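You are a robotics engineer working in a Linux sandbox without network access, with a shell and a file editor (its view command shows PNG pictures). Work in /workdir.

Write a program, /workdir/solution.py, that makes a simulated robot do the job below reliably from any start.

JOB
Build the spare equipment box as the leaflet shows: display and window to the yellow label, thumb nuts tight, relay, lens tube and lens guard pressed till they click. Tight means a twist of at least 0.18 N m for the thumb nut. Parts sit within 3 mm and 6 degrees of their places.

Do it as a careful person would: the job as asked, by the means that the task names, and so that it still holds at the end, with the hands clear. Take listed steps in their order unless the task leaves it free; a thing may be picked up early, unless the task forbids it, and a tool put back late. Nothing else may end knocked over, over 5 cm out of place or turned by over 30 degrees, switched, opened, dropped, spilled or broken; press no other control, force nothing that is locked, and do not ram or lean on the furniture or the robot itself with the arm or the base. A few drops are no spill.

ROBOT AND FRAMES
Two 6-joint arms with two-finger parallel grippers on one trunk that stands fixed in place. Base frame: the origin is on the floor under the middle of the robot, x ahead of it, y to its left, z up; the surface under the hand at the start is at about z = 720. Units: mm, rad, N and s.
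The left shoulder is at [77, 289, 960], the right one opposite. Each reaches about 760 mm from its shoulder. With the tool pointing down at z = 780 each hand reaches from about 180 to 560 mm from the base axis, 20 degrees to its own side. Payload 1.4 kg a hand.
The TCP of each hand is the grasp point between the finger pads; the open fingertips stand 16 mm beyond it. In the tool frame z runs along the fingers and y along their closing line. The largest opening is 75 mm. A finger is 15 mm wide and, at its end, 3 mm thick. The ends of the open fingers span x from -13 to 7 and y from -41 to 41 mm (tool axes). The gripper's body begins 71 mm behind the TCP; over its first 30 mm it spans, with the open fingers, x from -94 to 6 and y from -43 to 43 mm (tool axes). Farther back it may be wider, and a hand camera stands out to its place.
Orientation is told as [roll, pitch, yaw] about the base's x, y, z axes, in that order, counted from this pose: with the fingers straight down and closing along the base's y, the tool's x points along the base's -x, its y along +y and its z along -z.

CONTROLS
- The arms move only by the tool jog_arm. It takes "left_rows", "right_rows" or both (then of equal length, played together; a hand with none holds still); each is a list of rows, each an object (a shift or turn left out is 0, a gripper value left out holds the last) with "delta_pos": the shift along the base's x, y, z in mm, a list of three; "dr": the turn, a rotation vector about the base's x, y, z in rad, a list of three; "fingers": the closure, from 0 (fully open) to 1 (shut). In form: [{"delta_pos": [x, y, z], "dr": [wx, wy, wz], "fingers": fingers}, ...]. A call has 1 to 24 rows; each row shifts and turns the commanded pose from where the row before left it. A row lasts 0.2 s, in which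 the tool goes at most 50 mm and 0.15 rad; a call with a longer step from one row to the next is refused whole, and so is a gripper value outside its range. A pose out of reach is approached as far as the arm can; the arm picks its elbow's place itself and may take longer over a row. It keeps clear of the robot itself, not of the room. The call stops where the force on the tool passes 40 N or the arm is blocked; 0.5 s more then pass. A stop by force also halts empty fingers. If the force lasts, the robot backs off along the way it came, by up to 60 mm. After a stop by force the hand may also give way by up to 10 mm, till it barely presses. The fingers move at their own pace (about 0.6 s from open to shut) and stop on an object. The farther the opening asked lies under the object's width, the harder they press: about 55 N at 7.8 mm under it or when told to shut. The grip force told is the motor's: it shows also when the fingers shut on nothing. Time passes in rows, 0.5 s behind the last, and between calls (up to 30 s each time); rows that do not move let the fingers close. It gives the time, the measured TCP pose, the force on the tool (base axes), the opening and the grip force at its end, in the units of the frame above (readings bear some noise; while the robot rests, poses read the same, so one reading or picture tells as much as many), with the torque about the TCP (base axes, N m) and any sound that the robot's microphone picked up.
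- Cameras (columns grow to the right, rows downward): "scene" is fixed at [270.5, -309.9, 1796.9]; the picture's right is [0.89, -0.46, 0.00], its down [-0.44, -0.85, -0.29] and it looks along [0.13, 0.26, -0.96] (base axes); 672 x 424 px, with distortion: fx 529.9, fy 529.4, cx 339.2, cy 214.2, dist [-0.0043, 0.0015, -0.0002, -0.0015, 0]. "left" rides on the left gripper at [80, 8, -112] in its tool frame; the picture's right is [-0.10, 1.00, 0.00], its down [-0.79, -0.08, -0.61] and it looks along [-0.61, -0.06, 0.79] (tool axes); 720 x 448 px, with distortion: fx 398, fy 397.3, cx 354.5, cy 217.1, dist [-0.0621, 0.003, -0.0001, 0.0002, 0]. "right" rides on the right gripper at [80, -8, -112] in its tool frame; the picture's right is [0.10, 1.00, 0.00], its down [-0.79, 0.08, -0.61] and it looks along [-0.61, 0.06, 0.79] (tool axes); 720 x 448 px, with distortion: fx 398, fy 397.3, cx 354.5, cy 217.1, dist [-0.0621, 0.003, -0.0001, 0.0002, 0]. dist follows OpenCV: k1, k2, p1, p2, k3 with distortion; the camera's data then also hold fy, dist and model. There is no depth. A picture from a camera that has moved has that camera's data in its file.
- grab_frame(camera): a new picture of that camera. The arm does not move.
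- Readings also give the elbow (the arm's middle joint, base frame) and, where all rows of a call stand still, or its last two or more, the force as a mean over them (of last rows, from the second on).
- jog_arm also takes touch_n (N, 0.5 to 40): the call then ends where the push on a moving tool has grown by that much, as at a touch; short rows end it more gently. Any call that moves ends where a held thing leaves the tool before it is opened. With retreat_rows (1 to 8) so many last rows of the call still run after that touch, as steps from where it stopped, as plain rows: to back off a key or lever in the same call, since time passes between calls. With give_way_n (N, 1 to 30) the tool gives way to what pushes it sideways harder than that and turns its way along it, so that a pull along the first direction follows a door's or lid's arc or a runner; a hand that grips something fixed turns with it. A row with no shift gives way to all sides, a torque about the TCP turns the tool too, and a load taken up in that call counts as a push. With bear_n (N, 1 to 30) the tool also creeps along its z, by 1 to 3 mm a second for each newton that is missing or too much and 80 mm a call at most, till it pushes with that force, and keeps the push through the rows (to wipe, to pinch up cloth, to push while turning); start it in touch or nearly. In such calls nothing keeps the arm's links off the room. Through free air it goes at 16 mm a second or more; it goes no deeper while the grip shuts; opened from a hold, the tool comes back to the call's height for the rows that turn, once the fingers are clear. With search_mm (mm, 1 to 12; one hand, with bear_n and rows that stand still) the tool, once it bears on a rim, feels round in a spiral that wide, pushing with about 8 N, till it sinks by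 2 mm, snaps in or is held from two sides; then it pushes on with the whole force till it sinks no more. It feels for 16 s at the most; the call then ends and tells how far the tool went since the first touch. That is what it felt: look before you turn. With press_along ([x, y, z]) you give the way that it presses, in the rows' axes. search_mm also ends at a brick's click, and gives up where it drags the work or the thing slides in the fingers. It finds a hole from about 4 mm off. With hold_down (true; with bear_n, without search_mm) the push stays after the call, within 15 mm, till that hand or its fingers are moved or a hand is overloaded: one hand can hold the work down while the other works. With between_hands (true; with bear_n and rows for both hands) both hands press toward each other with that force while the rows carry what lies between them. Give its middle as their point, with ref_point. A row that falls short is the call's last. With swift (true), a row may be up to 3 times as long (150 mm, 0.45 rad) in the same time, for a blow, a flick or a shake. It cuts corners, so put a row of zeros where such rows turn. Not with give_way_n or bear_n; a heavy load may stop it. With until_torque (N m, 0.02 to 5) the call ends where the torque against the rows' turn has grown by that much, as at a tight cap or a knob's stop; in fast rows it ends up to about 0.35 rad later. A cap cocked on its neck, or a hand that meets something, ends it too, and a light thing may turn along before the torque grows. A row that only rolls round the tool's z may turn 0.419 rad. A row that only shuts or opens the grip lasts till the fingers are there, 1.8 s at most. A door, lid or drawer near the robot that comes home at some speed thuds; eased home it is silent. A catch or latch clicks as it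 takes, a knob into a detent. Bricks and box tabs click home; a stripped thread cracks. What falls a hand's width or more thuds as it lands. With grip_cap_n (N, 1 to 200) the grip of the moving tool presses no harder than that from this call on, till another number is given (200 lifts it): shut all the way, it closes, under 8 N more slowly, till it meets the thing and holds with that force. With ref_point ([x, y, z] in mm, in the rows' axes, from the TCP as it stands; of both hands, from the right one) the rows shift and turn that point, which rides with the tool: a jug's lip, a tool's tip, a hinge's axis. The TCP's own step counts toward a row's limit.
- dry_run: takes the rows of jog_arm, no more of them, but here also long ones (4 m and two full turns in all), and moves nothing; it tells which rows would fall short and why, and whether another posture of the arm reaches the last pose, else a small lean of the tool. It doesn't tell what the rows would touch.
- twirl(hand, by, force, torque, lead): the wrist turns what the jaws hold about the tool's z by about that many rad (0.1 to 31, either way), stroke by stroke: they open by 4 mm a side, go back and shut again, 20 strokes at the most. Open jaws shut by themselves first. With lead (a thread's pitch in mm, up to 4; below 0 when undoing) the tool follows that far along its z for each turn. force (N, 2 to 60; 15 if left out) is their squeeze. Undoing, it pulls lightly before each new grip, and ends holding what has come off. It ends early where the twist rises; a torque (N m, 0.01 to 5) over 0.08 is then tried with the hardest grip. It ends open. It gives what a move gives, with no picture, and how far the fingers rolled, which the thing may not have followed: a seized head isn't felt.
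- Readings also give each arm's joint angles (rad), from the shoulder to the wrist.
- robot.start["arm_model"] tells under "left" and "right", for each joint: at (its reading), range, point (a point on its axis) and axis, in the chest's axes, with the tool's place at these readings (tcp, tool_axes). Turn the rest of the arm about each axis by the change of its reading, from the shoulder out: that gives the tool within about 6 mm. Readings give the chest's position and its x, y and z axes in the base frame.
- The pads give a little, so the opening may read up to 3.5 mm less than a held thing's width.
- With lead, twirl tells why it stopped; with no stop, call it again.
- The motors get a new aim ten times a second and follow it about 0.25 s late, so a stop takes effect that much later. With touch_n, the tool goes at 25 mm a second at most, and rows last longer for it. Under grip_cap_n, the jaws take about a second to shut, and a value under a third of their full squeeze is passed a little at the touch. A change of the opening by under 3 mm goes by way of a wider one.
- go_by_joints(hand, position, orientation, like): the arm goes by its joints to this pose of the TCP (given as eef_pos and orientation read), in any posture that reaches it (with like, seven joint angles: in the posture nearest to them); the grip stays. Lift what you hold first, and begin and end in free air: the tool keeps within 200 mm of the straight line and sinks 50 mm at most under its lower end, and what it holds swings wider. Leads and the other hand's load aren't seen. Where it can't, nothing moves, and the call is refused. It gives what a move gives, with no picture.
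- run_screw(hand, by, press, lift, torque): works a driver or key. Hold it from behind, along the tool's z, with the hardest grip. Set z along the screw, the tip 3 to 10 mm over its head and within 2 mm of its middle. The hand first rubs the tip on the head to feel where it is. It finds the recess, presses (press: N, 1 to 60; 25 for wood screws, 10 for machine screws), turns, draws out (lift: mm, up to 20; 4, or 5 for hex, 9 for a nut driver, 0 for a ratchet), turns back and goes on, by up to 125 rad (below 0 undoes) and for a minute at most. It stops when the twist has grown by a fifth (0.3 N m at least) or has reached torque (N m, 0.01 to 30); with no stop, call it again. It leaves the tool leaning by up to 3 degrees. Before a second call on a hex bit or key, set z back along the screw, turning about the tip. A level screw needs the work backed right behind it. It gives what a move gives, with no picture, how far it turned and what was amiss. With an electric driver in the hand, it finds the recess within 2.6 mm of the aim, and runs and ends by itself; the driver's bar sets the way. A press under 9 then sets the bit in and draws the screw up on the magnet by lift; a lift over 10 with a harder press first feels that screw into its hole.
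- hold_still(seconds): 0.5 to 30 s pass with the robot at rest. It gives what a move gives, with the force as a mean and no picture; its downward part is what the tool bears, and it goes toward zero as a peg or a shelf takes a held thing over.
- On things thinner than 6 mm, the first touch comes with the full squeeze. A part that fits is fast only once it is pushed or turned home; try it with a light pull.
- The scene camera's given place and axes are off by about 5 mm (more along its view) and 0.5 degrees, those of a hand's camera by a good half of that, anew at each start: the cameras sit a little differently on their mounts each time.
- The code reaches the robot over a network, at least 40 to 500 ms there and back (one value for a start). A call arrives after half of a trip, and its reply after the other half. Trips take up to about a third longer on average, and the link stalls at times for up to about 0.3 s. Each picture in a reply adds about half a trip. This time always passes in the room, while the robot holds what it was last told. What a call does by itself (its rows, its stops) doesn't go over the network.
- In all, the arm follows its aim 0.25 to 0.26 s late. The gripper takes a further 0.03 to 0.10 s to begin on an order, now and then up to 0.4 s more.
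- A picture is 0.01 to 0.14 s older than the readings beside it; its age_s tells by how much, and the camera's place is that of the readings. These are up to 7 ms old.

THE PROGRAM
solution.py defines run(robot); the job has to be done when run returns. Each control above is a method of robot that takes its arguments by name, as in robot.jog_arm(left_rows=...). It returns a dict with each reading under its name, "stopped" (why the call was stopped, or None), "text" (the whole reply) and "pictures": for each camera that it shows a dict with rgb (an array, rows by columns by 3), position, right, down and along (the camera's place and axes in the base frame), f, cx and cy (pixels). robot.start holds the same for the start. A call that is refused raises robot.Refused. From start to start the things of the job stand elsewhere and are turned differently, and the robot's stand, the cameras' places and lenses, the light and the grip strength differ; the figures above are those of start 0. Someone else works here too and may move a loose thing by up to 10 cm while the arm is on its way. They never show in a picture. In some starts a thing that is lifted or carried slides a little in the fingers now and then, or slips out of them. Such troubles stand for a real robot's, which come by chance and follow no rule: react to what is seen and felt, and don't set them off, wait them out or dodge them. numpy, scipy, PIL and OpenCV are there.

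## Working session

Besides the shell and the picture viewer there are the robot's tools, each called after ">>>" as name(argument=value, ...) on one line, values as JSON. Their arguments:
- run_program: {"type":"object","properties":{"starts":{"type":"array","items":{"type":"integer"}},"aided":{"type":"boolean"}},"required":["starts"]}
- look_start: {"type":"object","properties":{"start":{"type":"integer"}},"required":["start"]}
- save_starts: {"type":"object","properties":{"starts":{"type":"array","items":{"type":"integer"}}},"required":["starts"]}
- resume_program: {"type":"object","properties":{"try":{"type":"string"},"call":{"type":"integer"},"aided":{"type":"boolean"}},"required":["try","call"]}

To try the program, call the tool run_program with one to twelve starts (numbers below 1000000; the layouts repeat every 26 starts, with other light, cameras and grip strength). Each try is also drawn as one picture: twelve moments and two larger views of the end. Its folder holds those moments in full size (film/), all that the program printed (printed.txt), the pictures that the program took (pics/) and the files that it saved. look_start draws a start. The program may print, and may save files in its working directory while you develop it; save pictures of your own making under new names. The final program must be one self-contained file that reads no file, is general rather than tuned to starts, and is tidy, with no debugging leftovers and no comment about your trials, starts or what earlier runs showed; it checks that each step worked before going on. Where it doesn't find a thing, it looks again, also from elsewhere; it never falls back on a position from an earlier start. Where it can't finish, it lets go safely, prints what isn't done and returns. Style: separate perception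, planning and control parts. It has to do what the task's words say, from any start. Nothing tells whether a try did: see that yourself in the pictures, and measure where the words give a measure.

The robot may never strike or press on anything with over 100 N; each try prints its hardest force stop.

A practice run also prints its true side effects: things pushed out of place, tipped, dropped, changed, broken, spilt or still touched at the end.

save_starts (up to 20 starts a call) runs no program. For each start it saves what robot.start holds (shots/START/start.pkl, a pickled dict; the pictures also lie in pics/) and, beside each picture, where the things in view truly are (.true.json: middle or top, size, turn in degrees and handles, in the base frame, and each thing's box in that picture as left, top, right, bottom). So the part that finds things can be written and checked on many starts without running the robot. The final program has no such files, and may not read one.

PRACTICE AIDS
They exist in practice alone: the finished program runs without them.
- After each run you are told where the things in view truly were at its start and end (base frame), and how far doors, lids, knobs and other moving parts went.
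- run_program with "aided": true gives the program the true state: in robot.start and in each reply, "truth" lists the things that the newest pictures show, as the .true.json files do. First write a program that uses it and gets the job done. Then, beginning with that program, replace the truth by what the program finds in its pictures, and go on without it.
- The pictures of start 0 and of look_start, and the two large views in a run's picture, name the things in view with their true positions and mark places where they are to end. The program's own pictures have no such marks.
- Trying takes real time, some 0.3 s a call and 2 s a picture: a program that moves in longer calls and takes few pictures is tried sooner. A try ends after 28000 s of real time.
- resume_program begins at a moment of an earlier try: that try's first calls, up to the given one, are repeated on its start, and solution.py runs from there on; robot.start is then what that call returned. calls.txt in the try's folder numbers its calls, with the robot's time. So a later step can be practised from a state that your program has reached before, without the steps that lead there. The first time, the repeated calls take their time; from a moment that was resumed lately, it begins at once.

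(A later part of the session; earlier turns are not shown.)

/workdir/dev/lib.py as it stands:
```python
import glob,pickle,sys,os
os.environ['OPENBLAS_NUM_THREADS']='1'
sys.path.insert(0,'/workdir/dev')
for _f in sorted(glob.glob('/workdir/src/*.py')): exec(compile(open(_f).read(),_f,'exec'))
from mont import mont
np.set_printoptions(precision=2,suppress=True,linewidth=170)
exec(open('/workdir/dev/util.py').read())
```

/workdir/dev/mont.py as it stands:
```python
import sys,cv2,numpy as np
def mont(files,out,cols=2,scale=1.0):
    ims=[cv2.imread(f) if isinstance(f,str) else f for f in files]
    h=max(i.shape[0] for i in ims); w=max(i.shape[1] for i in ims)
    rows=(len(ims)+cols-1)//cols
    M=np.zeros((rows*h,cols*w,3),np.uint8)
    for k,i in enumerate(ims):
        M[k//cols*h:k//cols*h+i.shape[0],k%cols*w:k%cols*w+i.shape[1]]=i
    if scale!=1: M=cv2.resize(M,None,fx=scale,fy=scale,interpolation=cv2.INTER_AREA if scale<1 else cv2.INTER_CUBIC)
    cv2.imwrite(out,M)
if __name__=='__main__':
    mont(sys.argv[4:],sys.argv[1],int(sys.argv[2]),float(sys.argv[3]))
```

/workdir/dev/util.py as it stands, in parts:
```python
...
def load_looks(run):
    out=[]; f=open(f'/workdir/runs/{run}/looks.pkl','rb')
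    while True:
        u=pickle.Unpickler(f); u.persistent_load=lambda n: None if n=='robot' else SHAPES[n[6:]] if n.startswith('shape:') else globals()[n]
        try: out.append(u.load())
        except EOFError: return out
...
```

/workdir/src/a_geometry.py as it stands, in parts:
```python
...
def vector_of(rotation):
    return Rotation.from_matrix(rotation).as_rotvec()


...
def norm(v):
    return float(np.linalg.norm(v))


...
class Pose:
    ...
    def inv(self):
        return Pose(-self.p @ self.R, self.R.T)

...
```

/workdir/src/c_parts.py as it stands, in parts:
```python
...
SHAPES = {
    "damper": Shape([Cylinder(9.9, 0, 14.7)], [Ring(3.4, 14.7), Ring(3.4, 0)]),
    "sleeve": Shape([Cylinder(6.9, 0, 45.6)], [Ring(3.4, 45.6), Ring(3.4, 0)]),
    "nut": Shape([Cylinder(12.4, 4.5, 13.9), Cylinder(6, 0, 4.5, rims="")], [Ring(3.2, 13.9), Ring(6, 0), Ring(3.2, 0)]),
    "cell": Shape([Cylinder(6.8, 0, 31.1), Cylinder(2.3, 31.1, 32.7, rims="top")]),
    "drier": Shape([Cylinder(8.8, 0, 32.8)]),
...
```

View /tmp/a.png

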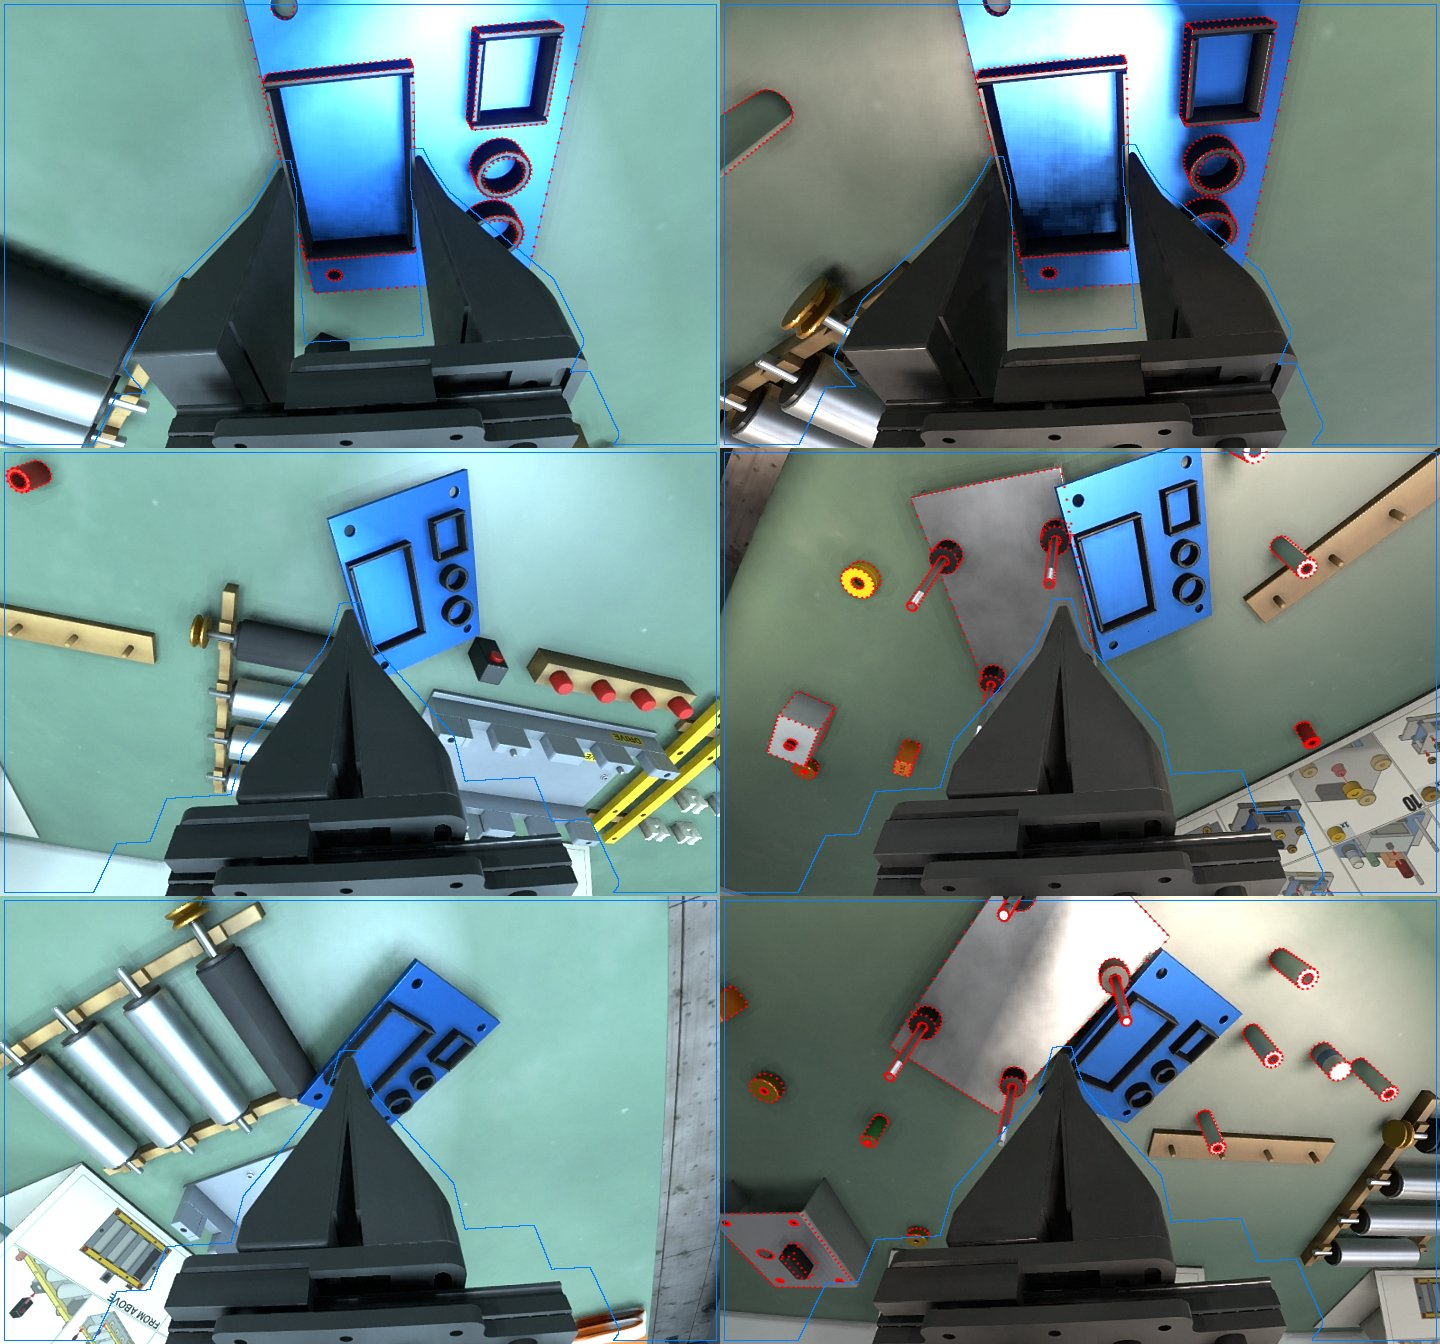

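```bash
cd /workdir; cat > dev/slides.py <<'E'
exec(open('/workdir/dev/lib.py').read())
import re
for run in sys.argv[1:]:
    L=load_looks(run); out=[]; prev=None; n=0
    for a,b in zip(L,L[1:]):
        if b['held']:
            kind=b['held'][0]
            if a['held']: before=a['mount']@a['held'][1]
            else:
                n+=1; before=a['tool'].inv()@min([p for k,w,p in a['things'] if k==kind],key=lambda p:norm(p.p-a['tool'].p))
            after=b['mount']@b['held'][1]; d=after(SHAPES[kind].middle)-before(SHAPES[kind].middle); ang=np.degrees(norm(vector_of(after.R@before.R.T)))
            if norm(d)>1.5 or ang>3: out.append(f"{b['call']}:{kind}{d.round(1)}/{ang:.0f}")
    print(run,n,'picks',' '.join(out))
E
python dev/slides.py 030_start{52,56,57,58,60}; for s in 52 56 57 58 60; do grep -h "CHECKPOINT" runs/030_start$s/log.txt | awk '{printf "%s%s:%s ", $1,$2,$4}'; echo; done
```

```text
030_start52 29 picks 284:plate[3.4 1.4 7.3]/8
030_start56 14 picks 313:plate[-0.2 -0.   3.3]/1
030_start57 12 picks 
030_start58 30 picks 410:cell[ 1.1 -0.1  0.9]/8
030_start60 12 picks 
[6290s]:survey [141275s]:drawn [165319s]:damper [188358s]:damper [226408s]:damper [268478s]:damper [311558s]:plate [336599s]:gauge [360638s]:relay [382668s]:cell [407710s]:drier [431742s]:tube [453773s]:sleeve [475804s]:sleeve [503850s]:sleeve [541899s]:sleeve [583957s]:hood [6711156s]:nut [7541351s]:nut [8401550s]:nut [9391762s]:nut [9551778s]:nut [9701792s]:nut [9861808s]:nut [10011822s]:nut [10241853s]:guard 
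[62105s]:survey [166358s]:drawn [189406s]:damper [215460s]:damper [238501s]:damper [279572s]:damper [323661s]:plate [347705s]:gauge [390779s]:relay [411812s]:cell 
[6293s]:survey [212372s]:drawn [236416s]:damper [258447s]:damper [280477s]:damper [305523s]:damper 
[62102s]:survey [158317s]:drawn [179353s]:damper [202396s]:damper [240452s]:damper [281522s]:damper [323603s]:plate [364673s]:gauge [388711s]:relay [413757s]:cell [434788s]:drier [456823s]:tube [478857s]:sleeve [500891s]:sleeve [523932s]:sleeve [547978s]:sleeve [5871043s]:hood [6711255s]:nut [7871552s]:nut [8771776s]:nut [9611988s]:nut [9782014s]:nut [9972037s]:nut [10132055s]:nut [10302082s]:nut [10532114s]:guard 
[66132s]:survey [209414s]:drawn [232456s]:damper [254487s]:damper [292540s]:damper [333605s]:damper 
```

```bash
cd /workdir; awk -F'[][ ]' '$2>=268 && $2<=311' runs/030_start52/log.txt | cut -c1-215 | grep -v "park"
```

```text
[268 478s]    look damper#1:0.81/58[ 0.9 -0. ] damper#3:0.86/52[ 0.8 -0.6] bracket#0:0.73/189[ 0.6 -0.2] gauge#6:0.78/35[0.8 0. ] | low:  tool [378.7 -82.7 849.8]
[268 478s] CHECKPOINT damper real 970s cpu 132s pics 103
[269 480s]   ~ jog_a r 2 [ 0.2  0.5 14.4]  at [375.8, -78.1, 866.7] F [1.2, -1.1, -1.2] M [0.03, -0.06, -0.03] op 30.4  
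[269 480s] fit Seat(plate (0.0, 0.0, 35.0))
[269 480s]  bring Seat(plate (0.0, 0.0, 35.0))
[269 480s]   pick plate#5 G(left w23.4 t46 h-43 o43 c5.8 at[678. 155. 743.] )
[270 487s]       ~ jog_a r 22 [-157.2 -422.9  116.8]  at [217.5, -500.3, 983.6] F [1.7, -2.0, 2.1] M [0.02, -0.03, -0.04] op 30.4  
[271 493s]      ~ jog_a l 24 [ 460.8 -344.5  -59.5]  at [667.6, 152.7, 925.0] F [-8.5, 1.4, -0.9] M [-0.04, 0.0, 0.01] op 43.3  
[272 494s]      ~ jog_a l 5 [  10.9   -3.3 -135.5]  at [677.2, 148.9, 788.6] F [-1.5, 1.1, 1.0] M [-0.02, 0.07, 0.0] op 43.3  
[273 494s]      look plate#5:0.73/292[ 1.5 -1.4] sleeve#11:0.53/66[ 0.2 -1.5] nut#19:0.65/25[ 0.6 -1.3] guard#20:0.74/35 | low:  tool [677.  155.8 786.2]
[274 496s]      ~ jog_a l 3 [  0.6  -1.1 -30.6]  at [678.0, 148.3, 757.8] F [-9.4, 1.8, 2.5] M [0.01, -0.03, -0.02] op 43.3  
[275 496s]      look plate#5:0.72/502[ 1.5 -1.4] sleeve#11:0.60/69[ 0.2 -1.5] nut#19:0.50/25[ 0.6 -1.3] guard#20:0.79/32 | low:  tool [678.  155.2 755.5]
[276 498s]      ~ jog_a l 2 [ -0.3  -0.3 -12.6]  at [678.3, 148.2, 746.2] F [-5.9, 1.4, 1.7] M [0.03, 0.06, -0.02] op 43.3  
[277 498s]      look plate#5:0.69/563[ 1.5 -1.4] sleeve#11:0.62/48[ 0.2 -1.5] nut#19:0.54/24[ 0.6 -1.3] guard#20:0.85/35 | low:  tool [678.2 154.8 743.8]
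[278 499s]      ~ jog_a l 2 [0. 0. 0.]  at [679.0, 147.9, 746.3] F [-5.6, 1.2, 1.3] M [0.0, -0.08, 0.04] op 22.7  
[279 499s]      look plate#5:0.69/526[ 1.7 -1.4] sleeve#11:0.63/48[ 0.2 -1.5] nut#19:0.55/23[ 0.6 -1.3] guard#20:0.82/33 | low:  tool [678.9 154.4 743.8]
[280 501s]      ~ jog_a l 2 [ 0.8 -0.3 20.6]  at [676.3, 148.7, 760.0] F [9.5, -1.0, -4.7] M [0.01, -0.02, 0.0] op 22.6  
[280 501s]   put_down M(plate#5 G(left w23.4 t46 h-43 o43 c5.8 at[678. 155. 743.] ) -> P([302. 652. 720.] y15) h55)
[281 506s]      ~ jog_a l 24 [-84.9 229.7 280.8]  at [590.9, 377.3, 1042.2] F [6.9, 0.5, 1.3] M [-0.04, -0.05, -0.03] op 22.5  
[282 512s]      ~ jog_a l 24 [-275.2  307.2 -108.6]  at [317.6, 682.2, 936.0] F [0.1, 0.1, 0.4] M [-0.02, 0.01, 0.0] op 22.5  
[283 514s]      ~ jog_a l 7 [  -0.8    2.7 -165.4]  at [318.7, 686.6, 773.1] F [-0.6, 0.7, 0.8] M [-0.09, 0.09, -0.04] op 22.5  
[284 514s]      look  | low:  tool [325.8 682.9 767.2]
[284 514s]      held P([305.1 654.4 736. ] y14 LEAN8) true [300.0, 655.0] [720.0, 767.0] yaw 10.0 tilt 11 [([345.0, -20.0], -28.0)]
[285 516s]      ~ jog_a l 4 [ -0.4   1.8 -16.9]  at [317.2, 687.8, 754.9] F [-2.0, -4.7, 0.6] M [0.13, -0.05, -0.04] op 22.5  
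[286 517s]      ~ jog_a l 2 [ 0.1  0.7 -4.6]  at [316.9, 687.6, 751.5] F [1.4, 0.0, 2.3] M [0.01, 0.27, 0.05] op 22.5  
[287 518s]      ~ jog_a l 2 [0. 0. 0.]  at [317.4, 688.4, 751.3] F [-0.5, -0.9, 0.3] M [-0.02, 0.06, 0.03] op 33.7  
[288 519s]      ~ jog_a l 3 [ 0.4 -0.2 23.3]  at [318.8, 690.3, 773.1] F [0.9, -0.6, -2.4] M [0.01, 0.01, -0.01] op 33.7  
[289 519s]      look plate#5:0.75/402[ 2.7 -0.4] | low:  tool [326.3 687.1 767.4]
[289 519s]   -> M(plate#5 G(left w46.7 t0 h12 o67 c0.2 at[306. 626. 742.] ) -> P([345.6 -20.2 755. ] y-28) h-28)
[289 519s]  pick plate#5 G(left w46.7 t0 h12 o67 c0.2 at[306. 626. 742.] )
[290 526s]     ~ jog_a l 13 [-18.2 -59.5  17.3]  at [300.9, 630.1, 792.4] F [-2.8, -1.1, -0.6] M [-0.01, -0.01, -0.01] op 66.7  
[291 526s]     look plate#5:0.79/408[ 3.2 -0.8] | low:  tool [306.5 627.2 786.7]
[292 527s]     ~ jog_a l 3 [  0.7  -0.4 -31.5]  at [301.1, 630.2, 761.5] F [-0.6, -0.7, 2.6] M [-0.05, 0.02, 0.0] op 66.7  
[293 527s]     look plate#5:0.77/428[ 3.4 -0.7] | low:  tool [307.1 627.1 756. ]
[294 529s]     ~ jog_a l 2 [  0.   -0.3 -12.8]  at [301.0, 630.2, 747.8] F [-0.2, -0.7, 2.5] M [-0.07, 0.05, 0.02] op 66.7  
[295 529s]     look plate#5:0.75/414[ 3.5 -0.7] | low:  tool [307.1 626.9 742.6]
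[296 531s]     ~ jog_a l 2 [0. 0. 0.]  at [301.0, 629.9, 748.0] F [-0.2, -0.4, 2.3] M [-0.1, -0.11, -0.05] op 46.5  
[297 531s]     look plate#5:0.76/437[ 3.5 -0.7] | low:  tool [307.2 626.4 742.6]
[298 532s]     ~ jog_a l 2 [-0.1 -0.2 20. ]  at [301.5, 628.5, 764.4] F [-2.3, -1.6, -3.5] M [0.04, -0.01, -0.02] op 46.5  
[299 538s]    ~ jog_a l 24 [ 170.6 -307.5  151.1]  at [472.4, 320.1, 917.9] F [-3.6, -0.8, -3.2] M [-0.05, -0.03, -0.07] op 46.5  
[300 542s]    ~ jog_a l 21 [-139.7 -368.5  -46.1]  at [333.4, -46.9, 872.4] F [0.2, -0.6, -0.2] M [-0.02, 0.05, -0.01] op 46.5  
[301 542s]    look drier#9:0.69/52[ 0.4 -0.4] gauge#6:0.67/145[0.8 0. ] nut#17:0.88/8[ 7.7 83.7] nut#16:0.73/33[-100.9   20.9] | low:  tool [334.3 -41.9 868. ]
[301 542s]    held P([345.9 -18.9 845.1] y-28) true [345.0, -19.0] [844.0, 860.0] yaw -28.0 tilt 0 [([345.0, -20.0], -28.0)]
[301 542s]  enter left Seat(plate (0.0, 0.0, 35.0))
[302 545s]     ~ jog_a l 9 [ -0.3  -1.6 -19.8]  at [332.8, -49.3, 852.0] F [1.2, -2.1, -0.5] M [-0.03, 0.05, 0.03] op 46.5  
[303 545s]     look drier#9:0.67/57[ 0.4 -0.4] gauge#6:0.64/133[0.8 0. ] nut#17:0.76/3[ 7.7 83.7] nut#16:0.75/14[-100.9   20.9] | low:  tool [333.3 -44.  848. ]
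[303 545s]     held P([345.  -21.1 824.9] y-28) true [344.0, -21.0] [823.0, 839.0] yaw -28.0 tilt 0 [([345.0, -20.0], -28.0)]
[304 549s]     ~ jog_a l 12 [  0.5   0.7 -10.9]  at [332.7, -48.3, 841.9] F [-0.7, -0.9, -1.4] M [-0.04, 0.03, -0.02] op 46.5  
[305 549s]     look bracket#0:0.57/33[ 0.7 -0.3] drier#9:0.69/57[ 0.4 -0.4] gauge#6:0.66/134[0.8 0. ] nut#16:0.68/15[-100.9   20.9] | low:  tool [333.6 -42.7 838.1]
[305 549s]     held P([345.1 -19.8 815. ] y-28) true [345.0, -20.0] [813.0, 829.0] yaw -28.0 tilt 0 [([345.0, -20.0], -28.0)]
[305 549s]   sink left Seat(plate (0.0, 0.0, 35.0))
[306 553s]      ~ jog_a l 10 [ -0.1  -1.1 -53.4] {'touch_n': np.int64(15)} at [333.0, -50.4, 788.8] F [1.1, 0.1, -0.6] M [-0.06, 0.03, -0.05] op 46.5  
[307 554s]      ~ jog_a l 4 [-0.  -0.2 -9.8]  at [333.5, -49.9, 782.2] F [3.7, -4.9, 5.9] M [0.29, -0.07, 0.0] op 46.5  
[308 554s]      look bracket#0:0.63/116[ 0.5 -0. ] drier#9:0.61/70[ 0.4 -0.4] gauge#6:0.67/126[0.8 0. ] nut#16:0.73/36[-100.9   20.9] | low:  tool [334.4 -43.8 778.7]
[308 554s]      held P([346.  -20.9 755.6] y-28) true [346.0, -21.0] [755.0, 770.0] yaw -28.0 tilt 0 [([345.0, -20.0], -28.0)]
[308 554s]    -> True
[308 554s]  push_home left Seat(plate (0.0, 0.0, 35.0))
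[309 556s]     ~ jog_a l 2 [0. 0. 0.]  at [332.6, -49.7, 779.6] F [0.7, -0.2, 0.2] M [-0.01, 0.02, 0.0] op 56.5  
[310 558s]    ~ jog_a l 7 [-0.2  1.6 78.9]  at [332.1, -47.1, 855.6] F [0.1, -0.4, -1.5] M [-0.03, -0.01, 0.0] op 56.5  
[311 558s]    look plate#5:0.81/395[0.1 0.3] bracket#0:0.63/98[0.5 0.1] drier#9:0.66/55[ 0.3 -0.3] gauge#6:0.66/124[0.7 0.1] | low:  tool [332.8 -41.7 851.1]
[311 558s] CHECKPOINT plate real 1096s cpu 146s pics 118
```

```bash
cd /workdir; awk -F'[][ ]' '$2>=300 && $2<=323' runs/030_start56/log.txt | cut -c1-215 | grep -v "park"
```

```text
[300 621s]     ~ jog_a l 24 [ 47.1 -16.8  50.7]  at [306.6, 440.0, 817.1] F [-2.7, -1.4, 0.2] M [-0.02, -0.07, -0.07] op 66.1  
[301 623s]     ~ jog_a l 6 [ 13.3  10.  -32.3]  at [317.9, 451.5, 785.9] F [0.6, -0.7, 1.7] M [-0.07, 0.03, 0.03] op 66.1  
[302 623s]     look plate#5:0.79/402[0.2 1.1] | low:  tool [325.4 450.7 784.8]
[303 625s]     ~ jog_a l 3 [ -0.2  -1.  -30.1]  at [318.4, 450.3, 757.2] F [-0.4, 0.3, 1.5] M [-0.03, 0.02, -0.03] op 66.1  
[304 625s]     look plate#5:0.75/443[0.4 1.1] | low:  tool [325.6 450.4 755.6]
[305 626s]     ~ jog_a l 2 [  0.1  -1.5 -12.9]  at [318.2, 448.6, 743.4] F [-2.0, -1.1, 2.8] M [-0.04, 0.01, 0.04] op 66.1  
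[306 626s]     look plate#5:0.77/428[0.4 1.2] | low:  tool [325.7 448.7 742.3]
[307 628s]     ~ jog_a l 2 [0. 0. 0.]  at [318.6, 448.6, 743.3] F [-1.1, -0.2, 3.4] M [-0.14, 0.22, 0.02] op 46.4  
[308 628s]     look plate#5:0.76/444[0.6 1.4] | low:  tool [326.4 448.6 742.4]
[309 630s]     ~ jog_a l 2 [ 0.6  0.4 19.9]  at [319.3, 449.5, 761.5] F [-0.2, -0.1, -3.5] M [0.03, -0.1, 0.0] op 46.4  
[310 636s]    ~ jog_a l 24 [  91.1 -174.1   83.8]  at [411.9, 274.8, 843.6] F [-4.8, -0.2, -2.5] M [0.0, -0.05, 0.04] op 46.4  
[311 642s]    ~ jog_a l 24 [ -86.3 -317.6   24.1]  at [323.4, -44.2, 869.3] F [4.7, -5.7, -2.6] M [0.01, 0.06, -0.03] op 46.4  
[312 644s]    ~ jog_a l 6 [-21.7 -24.3   1.4]  at [301.4, -67.5, 869.5] F [2.0, -3.7, -1.8] M [0.02, 0.06, 0.0] op 46.4  
[313 644s]    look sleeve#14:0.66/19[-0.1  0.4] nut#17:0.82/41[-0.  -0.2] gauge#6:0.41/13[-1.   0.3] hood#15:0.56/82[-1.6 -0.4] | low:  tool [300.5 -55.5 864.2]
[313 644s]    held P([325.8 -53.2 838.2] y-85) true [326.0, -54.0] [836.0, 855.0] yaw -85.0 tilt 1 [([328.0, -55.0], -86.0)]
[313 644s]  enter left Seat(plate (0.0, 0.0, 35.0))
[314 647s]     ~ jog_a l 9 [  1.2  -1.2 -14.3]  at [302.8, -69.8, 856.0] F [1.5, -0.9, -1.3] M [0.06, 0.11, -0.05] op 46.4  
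[315 647s]     look sleeve#14:0.64/44[-0.1  0.4] nut#17:0.78/48[-0.  -0.2] gauge#6:0.62/22[-1.   0.3] hood#15:0.56/58[-1.6 -0.4] | low:  tool [301.8 -57.6 850.8]
[315 647s]     held P([327.6 -55.8 825.1] y-87) true [328.0, -56.0] [824.0, 841.0] yaw -87.0 tilt 1 [([328.0, -55.0], -86.0)]
[316 651s]     ~ jog_a l 12 [  0.1   0.8 -11.2]  at [304.1, -69.0, 845.5] F [1.0, 0.9, -1.0] M [0.0, 0.07, 0.01] op 46.4  
[317 651s]     look bracket#0:0.51/27[-0.   0.8] sleeve#14:0.64/59[-0.1  0.4] nut#17:0.75/49[-0.  -0.2] gauge#6:0.52/19[-1.   0.4] | low:  tool [302.8 -57.1 840.5]
[317 651s]     held P([328.5 -55.1 814.9] y-86) true [329.0, -55.0] [814.0, 831.0] yaw -86.0 tilt 1 [([328.0, -55.0], -86.0)]
[317 651s]   sink left Seat(plate (0.0, 0.0, 35.0))
[318 655s]      ~ jog_a l 10 [ -0.1  -0.6 -53. ] {'touch_n': np.int64(15)} at [303.4, -69.6, 793.5] F [1.9, -3.4, -1.7] M [0.02, 0.05, -0.03] op 46.4  
[319 657s]      ~ jog_a l 5 [ -0.   -0.1 -10.1]  at [303.5, -69.2, 785.3] F [-1.2, 2.9, 1.6] M [-0.04, -0.17, 0.0] op 46.4  
[320 657s]      look bracket#0:0.53/117[0.  0.5] sleeve#14:0.57/59[-0.1  0.4] drier#9:0.72/40[-0.2  0.8] gauge#6:0.52/10[-1.   0.4] | low:  tool [302.4 -56.7 781.2]
[320 657s]      held P([328.3 -54.5 755.8] y-86) true [328.0, -55.0] [755.0, 770.0] yaw -86.0 tilt 0 [([328.0, -55.0], -86.0)]
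[320 657s]    -> True
[320 657s]  push_home left Seat(plate (0.0, 0.0, 35.0))
[321 659s]     ~ jog_a l 2 [0. 0. 0.]  at [303.6, -69.2, 785.0] F [-0.2, 1.1, 1.6] M [-0.01, 0.0, -0.02] op 56.3  
[322 661s]    ~ jog_a l 8 [ 0.9  0.8 80.4]  at [305.8, -69.2, 864.7] F [-1.2, 4.0, -1.6] M [-0.02, -0.01, -0.01] op 56.3  
[323 661s]    look plate#5:0.80/371[0.3 0.1] bracket#0:0.62/84[0.  0.6] sleeve#14:0.71/73[-0.1  0.4] nut#17:0.74/48[-0.1 -0.1] | low:  tool [304.8 -57.1 859.9]
[323 661s] CHECKPOINT plate real 1182s cpu 155s pics 120
```

```bash
cd /workdir; for s in 52 58; do grep -h "CHECKPOINT" runs/030_start$s/log.txt | awk '{printf "%s%s:%s:%s ", $1,$2,$4,$6}'; echo; done; ls -l --time-style=full-iso runs/030_start*/log.txt runs/030_start*/film.png | awk '{print $7,$9}'; awk -F'[][ ]' '$2>=583 && $2<=671' runs/030_start52/log.txt | cut -c1-190 | grep -v "park" | tail -75
```

```text
[6290s]:survey:367s [141275s]:drawn:606s [165319s]:damper:687s [188358s]:damper:752s [226408s]:damper:856s [268478s]:damper:970s [311558s]:plate:1096s [336599s]:gauge:1165s [360638s]:relay:1259s [382668s]:cell:1320s [407710s]:drier:1396s [431742s]:tube:1488s [453773s]:sleeve:1559s [475804s]:sleeve:1636s [503850s]:sleeve:1747s [541899s]:sleeve:1852s [583957s]:hood:1989s [6711156s]:nut:2600s [7541351s]:nut:3172s [8401550s]:nut:3800s [9391762s]:nut:4481s [9551778s]:nut:4531s [9701792s]:nut:4575s [9861808s]:nut:4628s [10011822s]:nut:4673s [10241853s]:guard:4770s 
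[62102s]:survey:407s [158317s]:drawn:716s [179353s]:damper:782s [202396s]:damper:852s [240452s]:damper:951s [281522s]:damper:1067s [323603s]:plate:1189s [364673s]:gauge:1310s [388711s]:relay:1419s [413757s]:cell:1500s [434788s]:drier:1573s [456823s]:tube:1682s [478857s]:sleeve:1769s [500891s]:sleeve:1839s [523932s]:sleeve:1926s [547978s]:sleeve:2022s [5871043s]:hood:2180s [6711255s]:nut:2855s [7871552s]:nut:3608s [8771776s]:nut:4334s [9611988s]:nut:5011s [9782014s]:nut:5070s [9972037s]:nut:5158s [10132055s]:nut:5219s [10302082s]:nut:5287s [10532114s]:guard:5394s 
00:00:00.000000000 runs/030_start52/film.png
01:01:47.147302201 runs/030_start52/log.txt
00:00:00.000000000 runs/030_start53/film.png
23:49:08.091151969 runs/030_start53/log.txt
00:00:00.000000000 runs/030_start54/film.png
23:52:38.691159228 runs/030_start54/log.txt
00:00:00.000000000 runs/030_start55/film.png
23:41:04.815135314 runs/030_start55/log.txt
00:00:00.000000000 runs/030_start56/film.png
00:07:36.239190161 runs/030_start56/log.txt
00:00:00.000000000 runs/030_start57/film.png
00:21:30.903218927 runs/030_start57/log.txt
00:00:00.000000000 runs/030_start58/film.png
01:11:01.063321292 runs/030_start58/log.txt
00:00:00.000000000 runs/030_start60/film.png
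00:33:51.015244435 runs/030_start60/log.txt
00:00:00.000000000 runs/030_start62/film.png
23:49:33.455152844 runs/030_start62/log.txt
00:00:00.000000000 runs/030_start63/film.png
23:41:42.623136617 runs/030_start63/log.txt
[600 981s]     ~ jog_a r 2 [-0.   0.  -1.9]  at [306.2, 47.0, 838.7] F [-3.3, -2.9, 3.3] M [0.04, -0.11, 0.04] op 23.9  stops so far: 1, the hardest at 40 N
[601 984s]     ~ jog_a r 12 [ 6.  -0.9  2.3] {'until_torque': np.float64(0.2)} at [312.4, 47.2, 840.6] F [2.9, 2.5, 4.3] M [-0.05, 0.0, 0.08] op 23.9  stops so far: 1, the hardest at 40 N
[602 986s]     ~ jog_a r 2 [0. 0. 0.]  at [312.0, 46.1, 839.3] F [-1.5, -0.9, 0.2] M [0.0, -0.01, 0.01] op 35.0  stops so far: 1, the hardest at 40 N
[603 991s]     ~ jog_a r 23 [-6.1 -2.7  0.4]  at [305.8, 42.3, 838.2] F [2.3, 3.8, 1.0] M [-0.03, 0.04, -0.08] op 35.0  stops so far: 1, the hardest at 40 N
[604 991s]     look nut#17:0.72/81[-335.4  212. ] tube#10:0.74/54 hood#15:0.43/130[0.5 0.2] bracket#0:0.46/21[0.3 0.3] | low:  tool [313.2  41.4 833.7]
[605 992s]     ~ jog_a r 2 [0. 0. 0.]  at [305.9, 42.6, 838.3] F [-0.4, -1.4, 0.6] M [0.02, -0.02, 0.0] op 23.1  stops so far: 1, the hardest at 40 N
[606 997s]     ~ jog_a r 23 [4.8 3.7 1.1] {'until_torque': np.float64(0.2)} at [311.5, 47.8, 839.6] F [2.9, 3.5, 0.9] M [0.04, -0.07, 0.03] op 23.1  stops so far: 1, the hardest at 40 N
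[607 998s]     ~ jog_a r 2 [0. 0. 0.]  at [311.0, 47.1, 838.9] F [0.5, 1.4, 0.7] M [0.03, -0.01, 0.01] op 35.2  stops so far: 1, the hardest at 40 N
[608 1004s]     ~ jog_a r 23 [-5.6 -3.5 -1.3]  at [304.2, 42.8, 836.9] F [2.9, 4.2, -0.9] M [-0.01, 0.04, -0.04] op 35.2  stops so far: 1, the hardest at 40 N
[609 1005s]     ~ jog_a r 2 [0. 0. 0.]  at [305.1, 43.2, 837.1] F [-0.6, -1.8, -0.8] M [0.1, -0.1, 0.0] op 23.1  stops so far: 1, the hardest at 40 N
[610 1010s]     ~ jog_a r 23 [6.2 3.5 0.3] {'until_torque': np.float64(0.2)} at [312.1, 47.6, 838.6] F [1.9, 1.8, -0.8] M [0.02, -0.01, 0.07] op 23.0  stops so far: 1, the hardest at 40 N
[611 1011s]     ~ jog_a r 2 [0. 0. 0.]  at [311.1, 46.3, 838.3] F [1.1, 1.6, 0.1] M [-0.03, 0.03, 0.03] op 35.0  stops so far: 1, the hardest at 40 N
[612 1016s]     ~ jog_a r 23 [-6.2 -3.5 -0.9]  at [304.7, 41.8, 837.7] F [2.5, 6.0, 0.4] M [-0.02, 0.07, -0.06] op 35.0  stops so far: 1, the hardest at 40 N
[613 1018s]     ~ jog_a r 2 [0. 0. 0.]  at [305.5, 43.2, 837.8] F [0.4, 2.0, 0.0] M [0.15, -0.02, -0.05] op 23.2  stops so far: 1, the hardest at 40 N
[614 1023s]     ~ jog_a r 23 [6.2 3.5 0.3] {'until_torque': np.float64(0.2)} at [312.4, 47.1, 838.6] F [-1.9, -0.5, 1.8] M [-0.21, -0.06, 0.07] op 23.4  stops so far: 1, the hardest at 40 N
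[615 1024s]     ~ jog_a r 2 [0. 0. 0.]  at [312.0, 46.5, 838.1] F [-3.4, -1.5, -0.7] M [0.03, -0.01, -0.01] op 35.3  stops so far: 1, the hardest at 40 N
[616 1029s]     ~ jog_a r 23 [-6.2 -3.5 -0.9]  at [304.2, 43.2, 836.5] F [2.1, 3.3, 0.2] M [-0.02, 0.01, 0.0] op 35.3  stops so far: 1, the hardest at 40 N
[617 1029s]     look nut#17:0.71/82[-335.8  211.9] tube#10:0.73/52 hood#15:0.42/127[0.2 0.1] bracket#0:0.46/21[-0.1  0.2] | low:  tool [311.3  41.8 832.3]
[618 1030s]     ~ jog_a r 2 [0. 0. 0.]  at [304.9, 43.3, 837.0] F [2.0, 2.9, 0.2] M [0.03, 0.08, -0.02] op 23.5  stops so far: 1, the hardest at 40 N
[619 1036s]     ~ jog_a r 23 [5.6 3.6 1. ] {'until_torque': np.float64(0.2)} at [312.2, 47.4, 838.4] F [2.9, 3.9, 1.7] M [-0.11, -0.06, 0.04] op 23.3  stops so far: 1, the hardest at 40 N
[620 1037s]     ~ jog_a r 2 [0. 0. 0.]  at [311.5, 45.9, 838.3] F [-1.4, -1.1, -0.2] M [0.0, -0.05, 0.01] op 35.3  stops so far: 1, the hardest at 40 N
[621 1042s]     ~ jog_a r 23 [-6.  -3.7 -1.4]  at [304.2, 42.4, 836.5] F [3.1, 4.4, -0.9] M [-0.04, 0.03, -0.03] op 35.3  stops so far: 1, the hardest at 40 N
[622 1043s]     ~ jog_a r 2 [0. 0. 0.]  at [305.2, 43.1, 836.4] F [0.0, -1.8, -0.3] M [0.03, -0.04, -0.06] op 23.5  stops so far: 1, the hardest at 40 N
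[623 1048s]     ~ jog_a r 23 [6.2 3.4 0.3] {'until_torque': np.float64(0.2)} at [311.7, 47.6, 837.8] F [5.2, 4.3, 3.0] M [-0.39, 0.21, 0.07] op 23.3  stops so far: 1, the hardest at 40 N
[624 1050s]     ~ jog_a r 2 [0. 0. 0.]  at [311.3, 46.5, 836.7] F [0.5, -0.2, 0.3] M [-0.01, -0.01, -0.02] op 35.2  stops so far: 1, the hardest at 40 N
[625 1055s]     ~ jog_a r 23 [-6.2 -3.5 -0.8]  at [304.0, 42.1, 835.6] F [-2.7, -3.9, -0.2] M [0.01, -0.03, -0.04] op 35.2  stops so far: 1, the hardest at 40 N
[626 1056s]     ~ jog_a r 2 [0. 0. 0.]  at [304.7, 43.4, 836.0] F [2.4, 3.0, 0.4] M [-0.08, 0.09, -0.01] op 23.0  stops so far: 1, the hardest at 40 N
[627 1061s]     ~ jog_a r 23 [6.2 3.5 0.3] {'until_torque': np.float64(0.2)} at [312.2, 47.3, 837.1] F [2.6, 2.6, 2.6] M [-0.09, -0.07, 0.07] op 23.0  stops so far: 1, the hardest at 40 N
[628 1062s]     ~ jog_a r 2 [0. 0. 0.]  at [310.9, 46.3, 835.7] F [1.2, 2.8, 0.3] M [0.02, 0.0, 0.01] op 35.1  stops so far: 1, the hardest at 40 N
[629 1067s]     ~ jog_a r 23 [-6.2 -3.5 -0.8]  at [304.1, 43.5, 835.5] F [3.7, 5.5, -1.6] M [-0.01, 0.06, -0.04] op 35.1  stops so far: 1, the hardest at 40 N
[630 1067s]     look nut#17:0.70/82[-336.2  211.7] tube#10:0.74/53 hood#15:0.43/127[-0.1  0. ] bracket#0:0.43/21[0.6 0.1] | low:  tool [310.9  42.  830.7]
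[631 1069s]     ~ jog_a r 2 [0. 0. 0.]  at [304.8, 43.2, 835.2] F [-1.3, -2.3, 0.2] M [0.12, -0.11, 0.02] op 23.1  stops so far: 1, the hardest at 40 N
[632 1074s]     ~ jog_a r 23 [6.  3.6 1.3] {'until_torque': np.float64(0.2)} at [312.0, 47.3, 836.7] F [2.2, 2.4, 0.9] M [0.23, -0.03, 0.07] op 23.1  stops so far: 1, the hardest at 40 N
[633 1075s]     ~ jog_a r 2 [0. 0. 0.]  at [311.9, 47.1, 836.5] F [-2.6, -2.2, 1.1] M [-0.03, -0.06, -0.02] op 35.4  stops so far: 1, the hardest at 40 N
[634 1080s]     ~ jog_a r 23 [-6.4 -3.8 -1.6]  at [303.9, 43.1, 834.4] F [1.8, 3.9, -0.6] M [0.0, 0.05, -0.06] op 35.4  stops so far: 1, the hardest at 40 N
[635 1082s]     ~ jog_a r 2 [0. 0. 0.]  at [304.4, 43.6, 834.4] F [2.4, 2.3, -0.1] M [0.12, 0.05, -0.05] op 23.0  stops so far: 1, the hardest at 40 N
[636 1087s]     ~ jog_a r 23 [6.2 3.4 0.2] {'until_torque': np.float64(0.2)} at [312.0, 47.1, 836.0] F [3.9, 4.1, 1.4] M [-0.19, 0.07, 0.07] op 23.0  stops so far: 1, the hardest at 40 N
[637 1088s]     ~ jog_a r 2 [0. 0. 0.]  at [311.1, 46.2, 835.0] F [2.5, 2.5, -1.6] M [0.0, 0.01, 0.02] op 34.9  stops so far: 1, the hardest at 40 N
[638 1093s]     ~ jog_a r 23 [-6.2 -3.5 -0.8]  at [304.7, 42.5, 834.4] F [3.8, 5.7, -1.3] M [-0.02, 0.04, -0.03] op 34.9  stops so far: 1, the hardest at 40 N
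[639 1094s]     ~ jog_a r 2 [0. 0. 0.]  at [305.2, 43.0, 834.6] F [2.2, 3.2, -0.2] M [-0.06, 0.1, -0.04] op 23.4  stops so far: 1, the hardest at 40 N
[640 1100s]     ~ jog_a r 23 [6.2 3.5 0.3] {'until_torque': np.float64(0.2)} at [311.2, 48.1, 835.7] F [2.0, 2.7, 2.1] M [0.06, -0.05, 0.07] op 23.0  stops so far: 1, the hardest at 40 N
[641 1101s]     ~ jog_a r 2 [0. 0. 0.]  at [310.0, 46.6, 834.7] F [1.4, 1.0, -0.5] M [-0.02, 0.02, 0.03] op 35.0  stops so far: 1, the hardest at 40 N
[642 1106s]     ~ jog_a r 23 [-6.2 -3.4 -0.8]  at [303.5, 43.6, 834.1] F [2.3, 3.3, 0.5] M [-0.03, 0.04, -0.05] op 35.0  stops so far: 1, the hardest at 40 N
[643 1106s]     look nut#17:0.66/82[-336.5  211.5] tube#10:0.71/52 hood#15:0.42/126[-0.3 -0.1] bracket#0:0.46/21[ 0.4 -0. ] | low:  tool [310.4  41.9 829.4]
[644 1107s]     ~ jog_a r 2 [0. 0. 0.]  at [304.5, 43.6, 833.9] F [-0.8, -3.1, 0.0] M [0.22, -0.09, -0.03] op 23.5  stops so far: 1, the hardest at 40 N
[645 1113s]     ~ jog_a r 23 [6.2 3.7 1.1] {'until_torque': np.float64(0.2)} at [311.9, 47.5, 835.6] F [5.1, 5.7, 0.4] M [-0.37, 0.25, 0.06] op 23.3  stops so far: 1, the hardest at 40 N
[646 1114s]     ~ jog_a r 2 [0. 0. 0.]  at [312.1, 47.4, 835.2] F [-0.9, -0.7, 0.0] M [0.02, -0.01, 0.02] op 35.4  stops so far: 1, the hardest at 40 N
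[647 1119s]     ~ jog_a r 23 [-6.5 -3.8 -1.5]  at [304.1, 43.2, 833.0] F [1.4, 3.9, -0.5] M [-0.04, 0.11, -0.05] op 35.4  stops so far: 1, the hardest at 40 N
[648 1121s]     ~ jog_a r 2 [0. 0. 0.]  at [304.6, 43.2, 833.3] F [-1.2, -3.2, -0.2] M [0.1, -0.07, 0.0] op 23.2  stops so far: 1, the hardest at 40 N
[649 1126s]     ~ jog_a r 23 [6.2 3.4 0.2] {'until_torque': np.float64(0.2)} at [312.3, 47.2, 834.9] F [4.6, 4.7, 1.0] M [-0.21, 0.14, 0.06] op 23.2  stops so far: 1, the hardest at 40 N
[650 1127s]     ~ jog_a r 2 [0. 0. 0.]  at [311.8, 47.2, 834.8] F [-1.1, -1.1, -0.4] M [0.0, -0.03, -0.03] op 35.2  stops so far: 1, the hardest at 40 N
[651 1132s]     ~ jog_a r 23 [-6.2 -3.4 -0.8]  at [304.1, 42.8, 832.9] F [2.9, 5.8, -1.1] M [-0.05, -0.01, -0.04] op 35.2  stops so far: 1, the hardest at 40 N
[652 1133s]     ~ jog_a r 2 [0. 0. 0.]  at [304.2, 43.3, 832.9] F [-0.9, -0.5, 0.4] M [0.2, -0.16, -0.01] op 23.3  stops so far: 1, the hardest at 40 N
[653 1138s]     ~ jog_a r 23 [6.2 3.4 0.3] {'until_torque': np.float64(0.2)} at [307.0, 48.2, 833.1] F [-2.4, -2.9, -0.3] M [0.04, -0.22, -0.1] op 23.3 stopped in row 14 (right hand): the to
[654 1139s]     ~ jog_a r 2 [0. 0. 0.]  at [306.7, 48.2, 833.0] F [-1.3, -1.5, -0.9] M [0.0, 0.02, -0.04] op 35.1  stops so far: 1, the hardest at 40 N
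[655 1140s]     ~ jog_a r 2 [-1.9 -0.7  0.6]  at [305.7, 46.8, 833.0] F [-1.9, -1.4, 0.1] M [-0.02, -0.03, -0.03] op 35.1  stops so far: 1, the hardest at 40 N
[656 1140s]     look nut#17:0.49/81[-336.5  212.1] tube#10:0.48/42 hood#15:0.21/188[1.  0.5] bracket#0:0.57/39[0.7 0.6] | low:  tool [312.4  41.9 829. ]
[657 1142s]     ~ jog_a r 2 [0. 0. 0.]  at [304.8, 47.6, 833.1] F [-0.7, -1.1, -0.4] M [0.06, 0.02, -0.04] op 24.3  stops so far: 1, the hardest at 40 N
[657 1142s]   tighten right nut#17
[658 1143s]      ~ jog_a r 3 [-0.1  0.8  0.1]  at [305.8, 46.6, 833.2] F [-1.8, -2.9, -0.2] M [0.07, 0.07, 0.16] op 24.3  stops so far: 1, the hardest at 40 N
[659 1144s]      ~ jog_a r 3 [0.3 0.  0.1]  at [306.2, 46.7, 833.3] F [1.1, 0.8, -0.9] M [0.05, 0.11, 0.22] op 24.3  stops so far: 1, the hardest at 40 N
[660 1145s]      ~ jog_a r 3 [0.2 0.  0.1]  at [306.5, 47.3, 833.3] F [2.7, 3.7, 0.1] M [0.02, 0.06, 0.25] op 24.3  stops so far: 1, the hardest at 40 N
[661 1146s]      ~ jog_a r 3 [0.2 0.  0.1]  at [306.8, 47.5, 833.4] F [2.4, 3.4, 0.0] M [0.05, 0.03, 0.27] op 24.1  stops so far: 1, the hardest at 40 N
[662 1147s]      ~ jog_a r 3 [0.2 0.  0.1]  at [307.1, 47.5, 833.3] F [-3.7, -4.2, 0.1] M [0.0, -0.12, 0.21] op 23.7  stops so far: 1, the hardest at 40 N
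[663 1148s]      ~ jog_a r 3 [0.2 0.  0.1]  at [308.1, 47.8, 833.6] F [2.3, 2.7, 0.9] M [-0.05, -0.06, 0.1] op 23.3  stops so far: 1, the hardest at 40 N
[664 1150s]      ~ jog_a r 3 [0.2 0.  0.1]  at [308.5, 48.3, 833.8] F [3.3, 4.4, -0.6] M [-0.17, 0.09, 0.26] op 22.9  stops so far: 1, the hardest at 40 N
[665 1151s]      ~ jog_a r 3 [0.2 0.  0.1]  at [309.0, 48.4, 833.6] F [3.2, 3.3, -0.4] M [-0.03, 0.05, 0.31] op 22.9  stops so far: 1, the hardest at 40 N
[666 1152s]      ~ jog_a r 3 [0.2 0.  0.1]  at [309.1, 48.4, 833.5] F [3.3, 4.1, 1.7] M [0.04, 0.05, 0.39] op 22.9  stops so far: 1, the hardest at 40 N
[667 1153s]      ~ jog_a r 3 [0.2 0.  0. ]  at [309.4, 48.2, 833.4] F [-2.0, -2.0, -0.3] M [0.28, -0.09, 0.43] op 22.9  stops so far: 1, the hardest at 40 N
[668 1154s]      ~ jog_a r 1 [-0.4 -0.  -0.1]  at [307.4, 49.6, 833.4] F [-4.9, -7.1, -0.3] M [0.31, -0.02, -0.39] op 23.1  stops so far: 1, the hardest at 40 N
[668 1154s]    -> True
[669 1155s]     ~ jog_a r 2 [0. 0. 0.]  at [307.5, 48.9, 833.3] F [4.1, 3.1, -0.3] M [0.0, 0.01, -0.08] op 35.1  stops so far: 1, the hardest at 40 N
[670 1156s]    ~ jog_a r 2 [ 0.9 -0.2 22.7]  at [307.1, 47.3, 856.0] F [-1.7, -2.5, -2.3] M [0.06, -0.01, -0.02] op 35.1  stops so far: 1, the hardest at 40 N
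[671 1156s]    look nut#17:0.61/77[-336.4  212.2] tube#10:0.79/53 hood#15:0.32/204[1.  0.6] bracket#0:0.55/55[0.7 0.7] | low:  tool [311.9  42.4 851.3]
[671 1156s] CHECKPOINT nut real 2600s cpu 225s pics 239
```

```bash
cd /workdir; n=$(grep -n "stops so far" runs/030_start52/log.txt | head -1 | cut -d: -f1); sed -n "$((n-14)),$((n+12))p" runs/030_start52/log.txt | cut -c1-300; for s in 52 58; do echo; awk -F'[][ ]' '/tighten/{printf "\n[%s] ",$2; on=1; next} on&&/->/{printf "%s",$NF; on=0} on{match($0,/M \[[^]]*\]/); split(substr($0,RSTART+3,RLENGTH-4),m,", "); printf "%s ",m[3]}' runs/030_start$s/log.txt; done
```

```text
[419 728s]    ~ jog_a l 22 [-144.2 -307.8   86. ]  at [333.5, -47.3, 852.4] F [-1.5, 1.6, 0.0] M [-0.01, -0.04, -0.03] op 14.4  
[420 728s]    look gauge#6:0.79/128[ 1.1 -0.5] plate#5:0.66/300[ 0.4 -0.6] cell#8:0.60/55[ 1.2 -0.1] relay#7:0.85/33 | low:  tool [334.4 -41.2 847.1]
[420 728s]  enter left Seat(tube (0.0, 0.0, 35.4))
[421 731s]     ~ jog_a l 9 [ -0.4  -2.1 -19.3]  at [332.4, -49.7, 833.8] F [0.5, -0.2, 1.1] M [0.03, 0.03, -0.05] op 14.4  
[422 731s]     look gauge#6:0.77/120[ 1.1 -0.5] plate#5:0.67/319[ 0.4 -0.6] cell#8:0.62/58[ 1.2 -0.1] relay#7:0.81/40 | low:  tool [333.2 -43.1 828.5]
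[423 735s]     ~ jog_a l 12 [  0.5  -0.2 -11.7]  at [333.8, -50.1, 823.4] F [3.2, -3.3, 5.1] M [-0.04, 0.01, 0.04] op 14.4  heard: snap
[424 735s]     look gauge#6:0.78/115[ 1.1 -0.5] plate#5:0.64/320[ 0.4 -0.6] cell#8:0.63/62[ 1.2 -0.1] relay#7:0.84/42 | low:  tool [334.4 -43.8 818.2]
[424 735s]   sink left Seat(tube (0.0, 0.0, 35.4))
[425 736s]      ~ jog_a l 2 [-0.  -0.1 -2.8]  at [333.4, -50.4, 822.7] F [-1.9, 3.2, 7.7] M [-0.07, -0.05, -0.05] op 14.4  
[426 736s]      look gauge#6:0.77/115[ 1.2 -0.7] plate#5:0.65/320[ 0.4 -0.8] cell#8:0.64/62[ 1.3 -0.3] relay#7:0.85/42 | low:  tool [334.5 -44.  817.9]
[426 736s]    -> True
[426 736s]  push_home left Seat(tube (0.0, 0.0, 35.4))
[427 740s]     ~ jog_a l 10 [0. 0. 0.] {'bear_n': np.int64(22)} at [333.4, -49.3, 820.6] F [1.4, -2.2, 22.6] M [-0.06, 0.11, 0.04] op 14.4  
[428 740s]     look gauge#6:0.73/115[ 1.5 -0.6] plate#5:0.66/321[ 0.8 -0.7] cell#8:0.64/62[ 1.6 -0.2] relay#7:0.83/42 | low:  tool [334.7 -43.8 817.6]
[429 741s]     ~ jog_a l 2 [0. 0. 0.]  at [331.4, -49.1, 814.9] F [-3.4, 5.5, 3.8] M [-0.07, 0.03, -0.07] op 28.5 stopped in row 1 (left hand): the force on the tool passed its limit at 40 N (the readings are from after the stop); the commanded pose is now the measured one stops so far: 1, the harde
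[430 742s]    ~ jog_a l 3 [ 0.2  0.5 30.9]  at [332.2, -49.3, 843.1] F [3.6, -5.6, -0.5] M [-0.06, -0.01, -0.06] op 28.5  stops so far: 1, the hardest at 40 N
[431 742s]    look tube#10:0.77/91 gauge#6:0.81/121[ 1.3 -0.5] plate#5:0.65/308[ 0.6 -0.6] cell#8:0.62/55[ 1.5 -0.2] | low:  tool [333.6 -43.5 837.1]
[431 742s] CHECKPOINT tube real 1488s cpu 174s pics 165
[432 744s]   ~ jog_a l 1 [ 0.3 -0.1  8.2]  at [333.1, -49.3, 851.4] F [-1.2, -0.2, -0.4] M [-0.04, 0.0, 0.04] op 28.5  stops so far: 1, the hardest at 40 N
[432 744s] fit Seat(sleeve (-58.0, 40.0, 39.5))
[432 744s]  bring Seat(sleeve (-58.0, 40.0, 39.5))
[432 744s]   -> M(sleeve#12 G(left w14 t0 h-31 o34 c0.0 at[357. 119. 758.] ) -> P([313.4  42.5 759.5] y-28) h-45)
[432 744s]  pick sleeve#12 G(left w14 t0 h-31 o34 c0.0 at[357. 119. 758.] )
[432 744s]   park right
[433 748s]     ~ jog_a l 9 [ 24.6 165.  -33.8]  at [356.6, 114.9, 820.3] F [-0.4, 0.3, 1.6] M [0.0, 0.01, -0.02] op 34.0  stops so far: 1, the hardest at 40 N
[434 748s]     look sleeve#12:0.84/86[1.7 0.1] damper#2:0.69/20[ 1.8 -0.2] relay#7:0.78/50 sleeve#13:0.64/86[ 1.4 -0.6] | low:  tool [356.  118.  817.8]
[435 750s]     ~ jog_a l 3 [  0.9   0.2 -31.4]  at [356.9, 116.0, 788.6] F [1.1, -0.9, 0.0] M [0.02, 0.02, 0.01] op 34.0  stops so far: 1, the hardest at 40 N


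[657] 0.16 0.22 0.25 0.27 0.21 0.1 0.26 0.31 0.39 0.43 -0.39 True
[744] 0.18 0.27 0.3 0.36 0.37 0.38 -0.3 True
[827] -0.04 0.18 0.23 0.27 0.31 0.33 0.35 0.4 0.46 -0.31 True
[929] 0.18 0.23 0.28 0.32 0.38 0.46 -0.36 True
[948] 0.35 0.42 0.52 -0.42 True
[964] 0.4 0.46 -0.22 True
[979] 0.35 0.5 0.55 -0.33 True
[995] 0.41 0.52 -0.14 True

[660] 0.17 0.24 0.26 0.39 0.32 0.39 0.4 -0.29 True
[776] 0.18 0.23 0.3 0.32 0.36 0.43 0.5 -0.24 True
[866] 0.17 0.22 0.32 0.31 0.31 0.38 0.43 -0.14 True
[951] 0.21 0.27 0.28 0.36 0.38 0.45 -0.37 True
[971] 0.32 0.42 0.48 -0.35 True
[987] 0.27 0.23 0.13 0.25 0.4 0.46 -0.26 True
[1006] 0.25 0.39 0.49 -0.33 True
[1024] 0.42 0.48 -0.12 True
```

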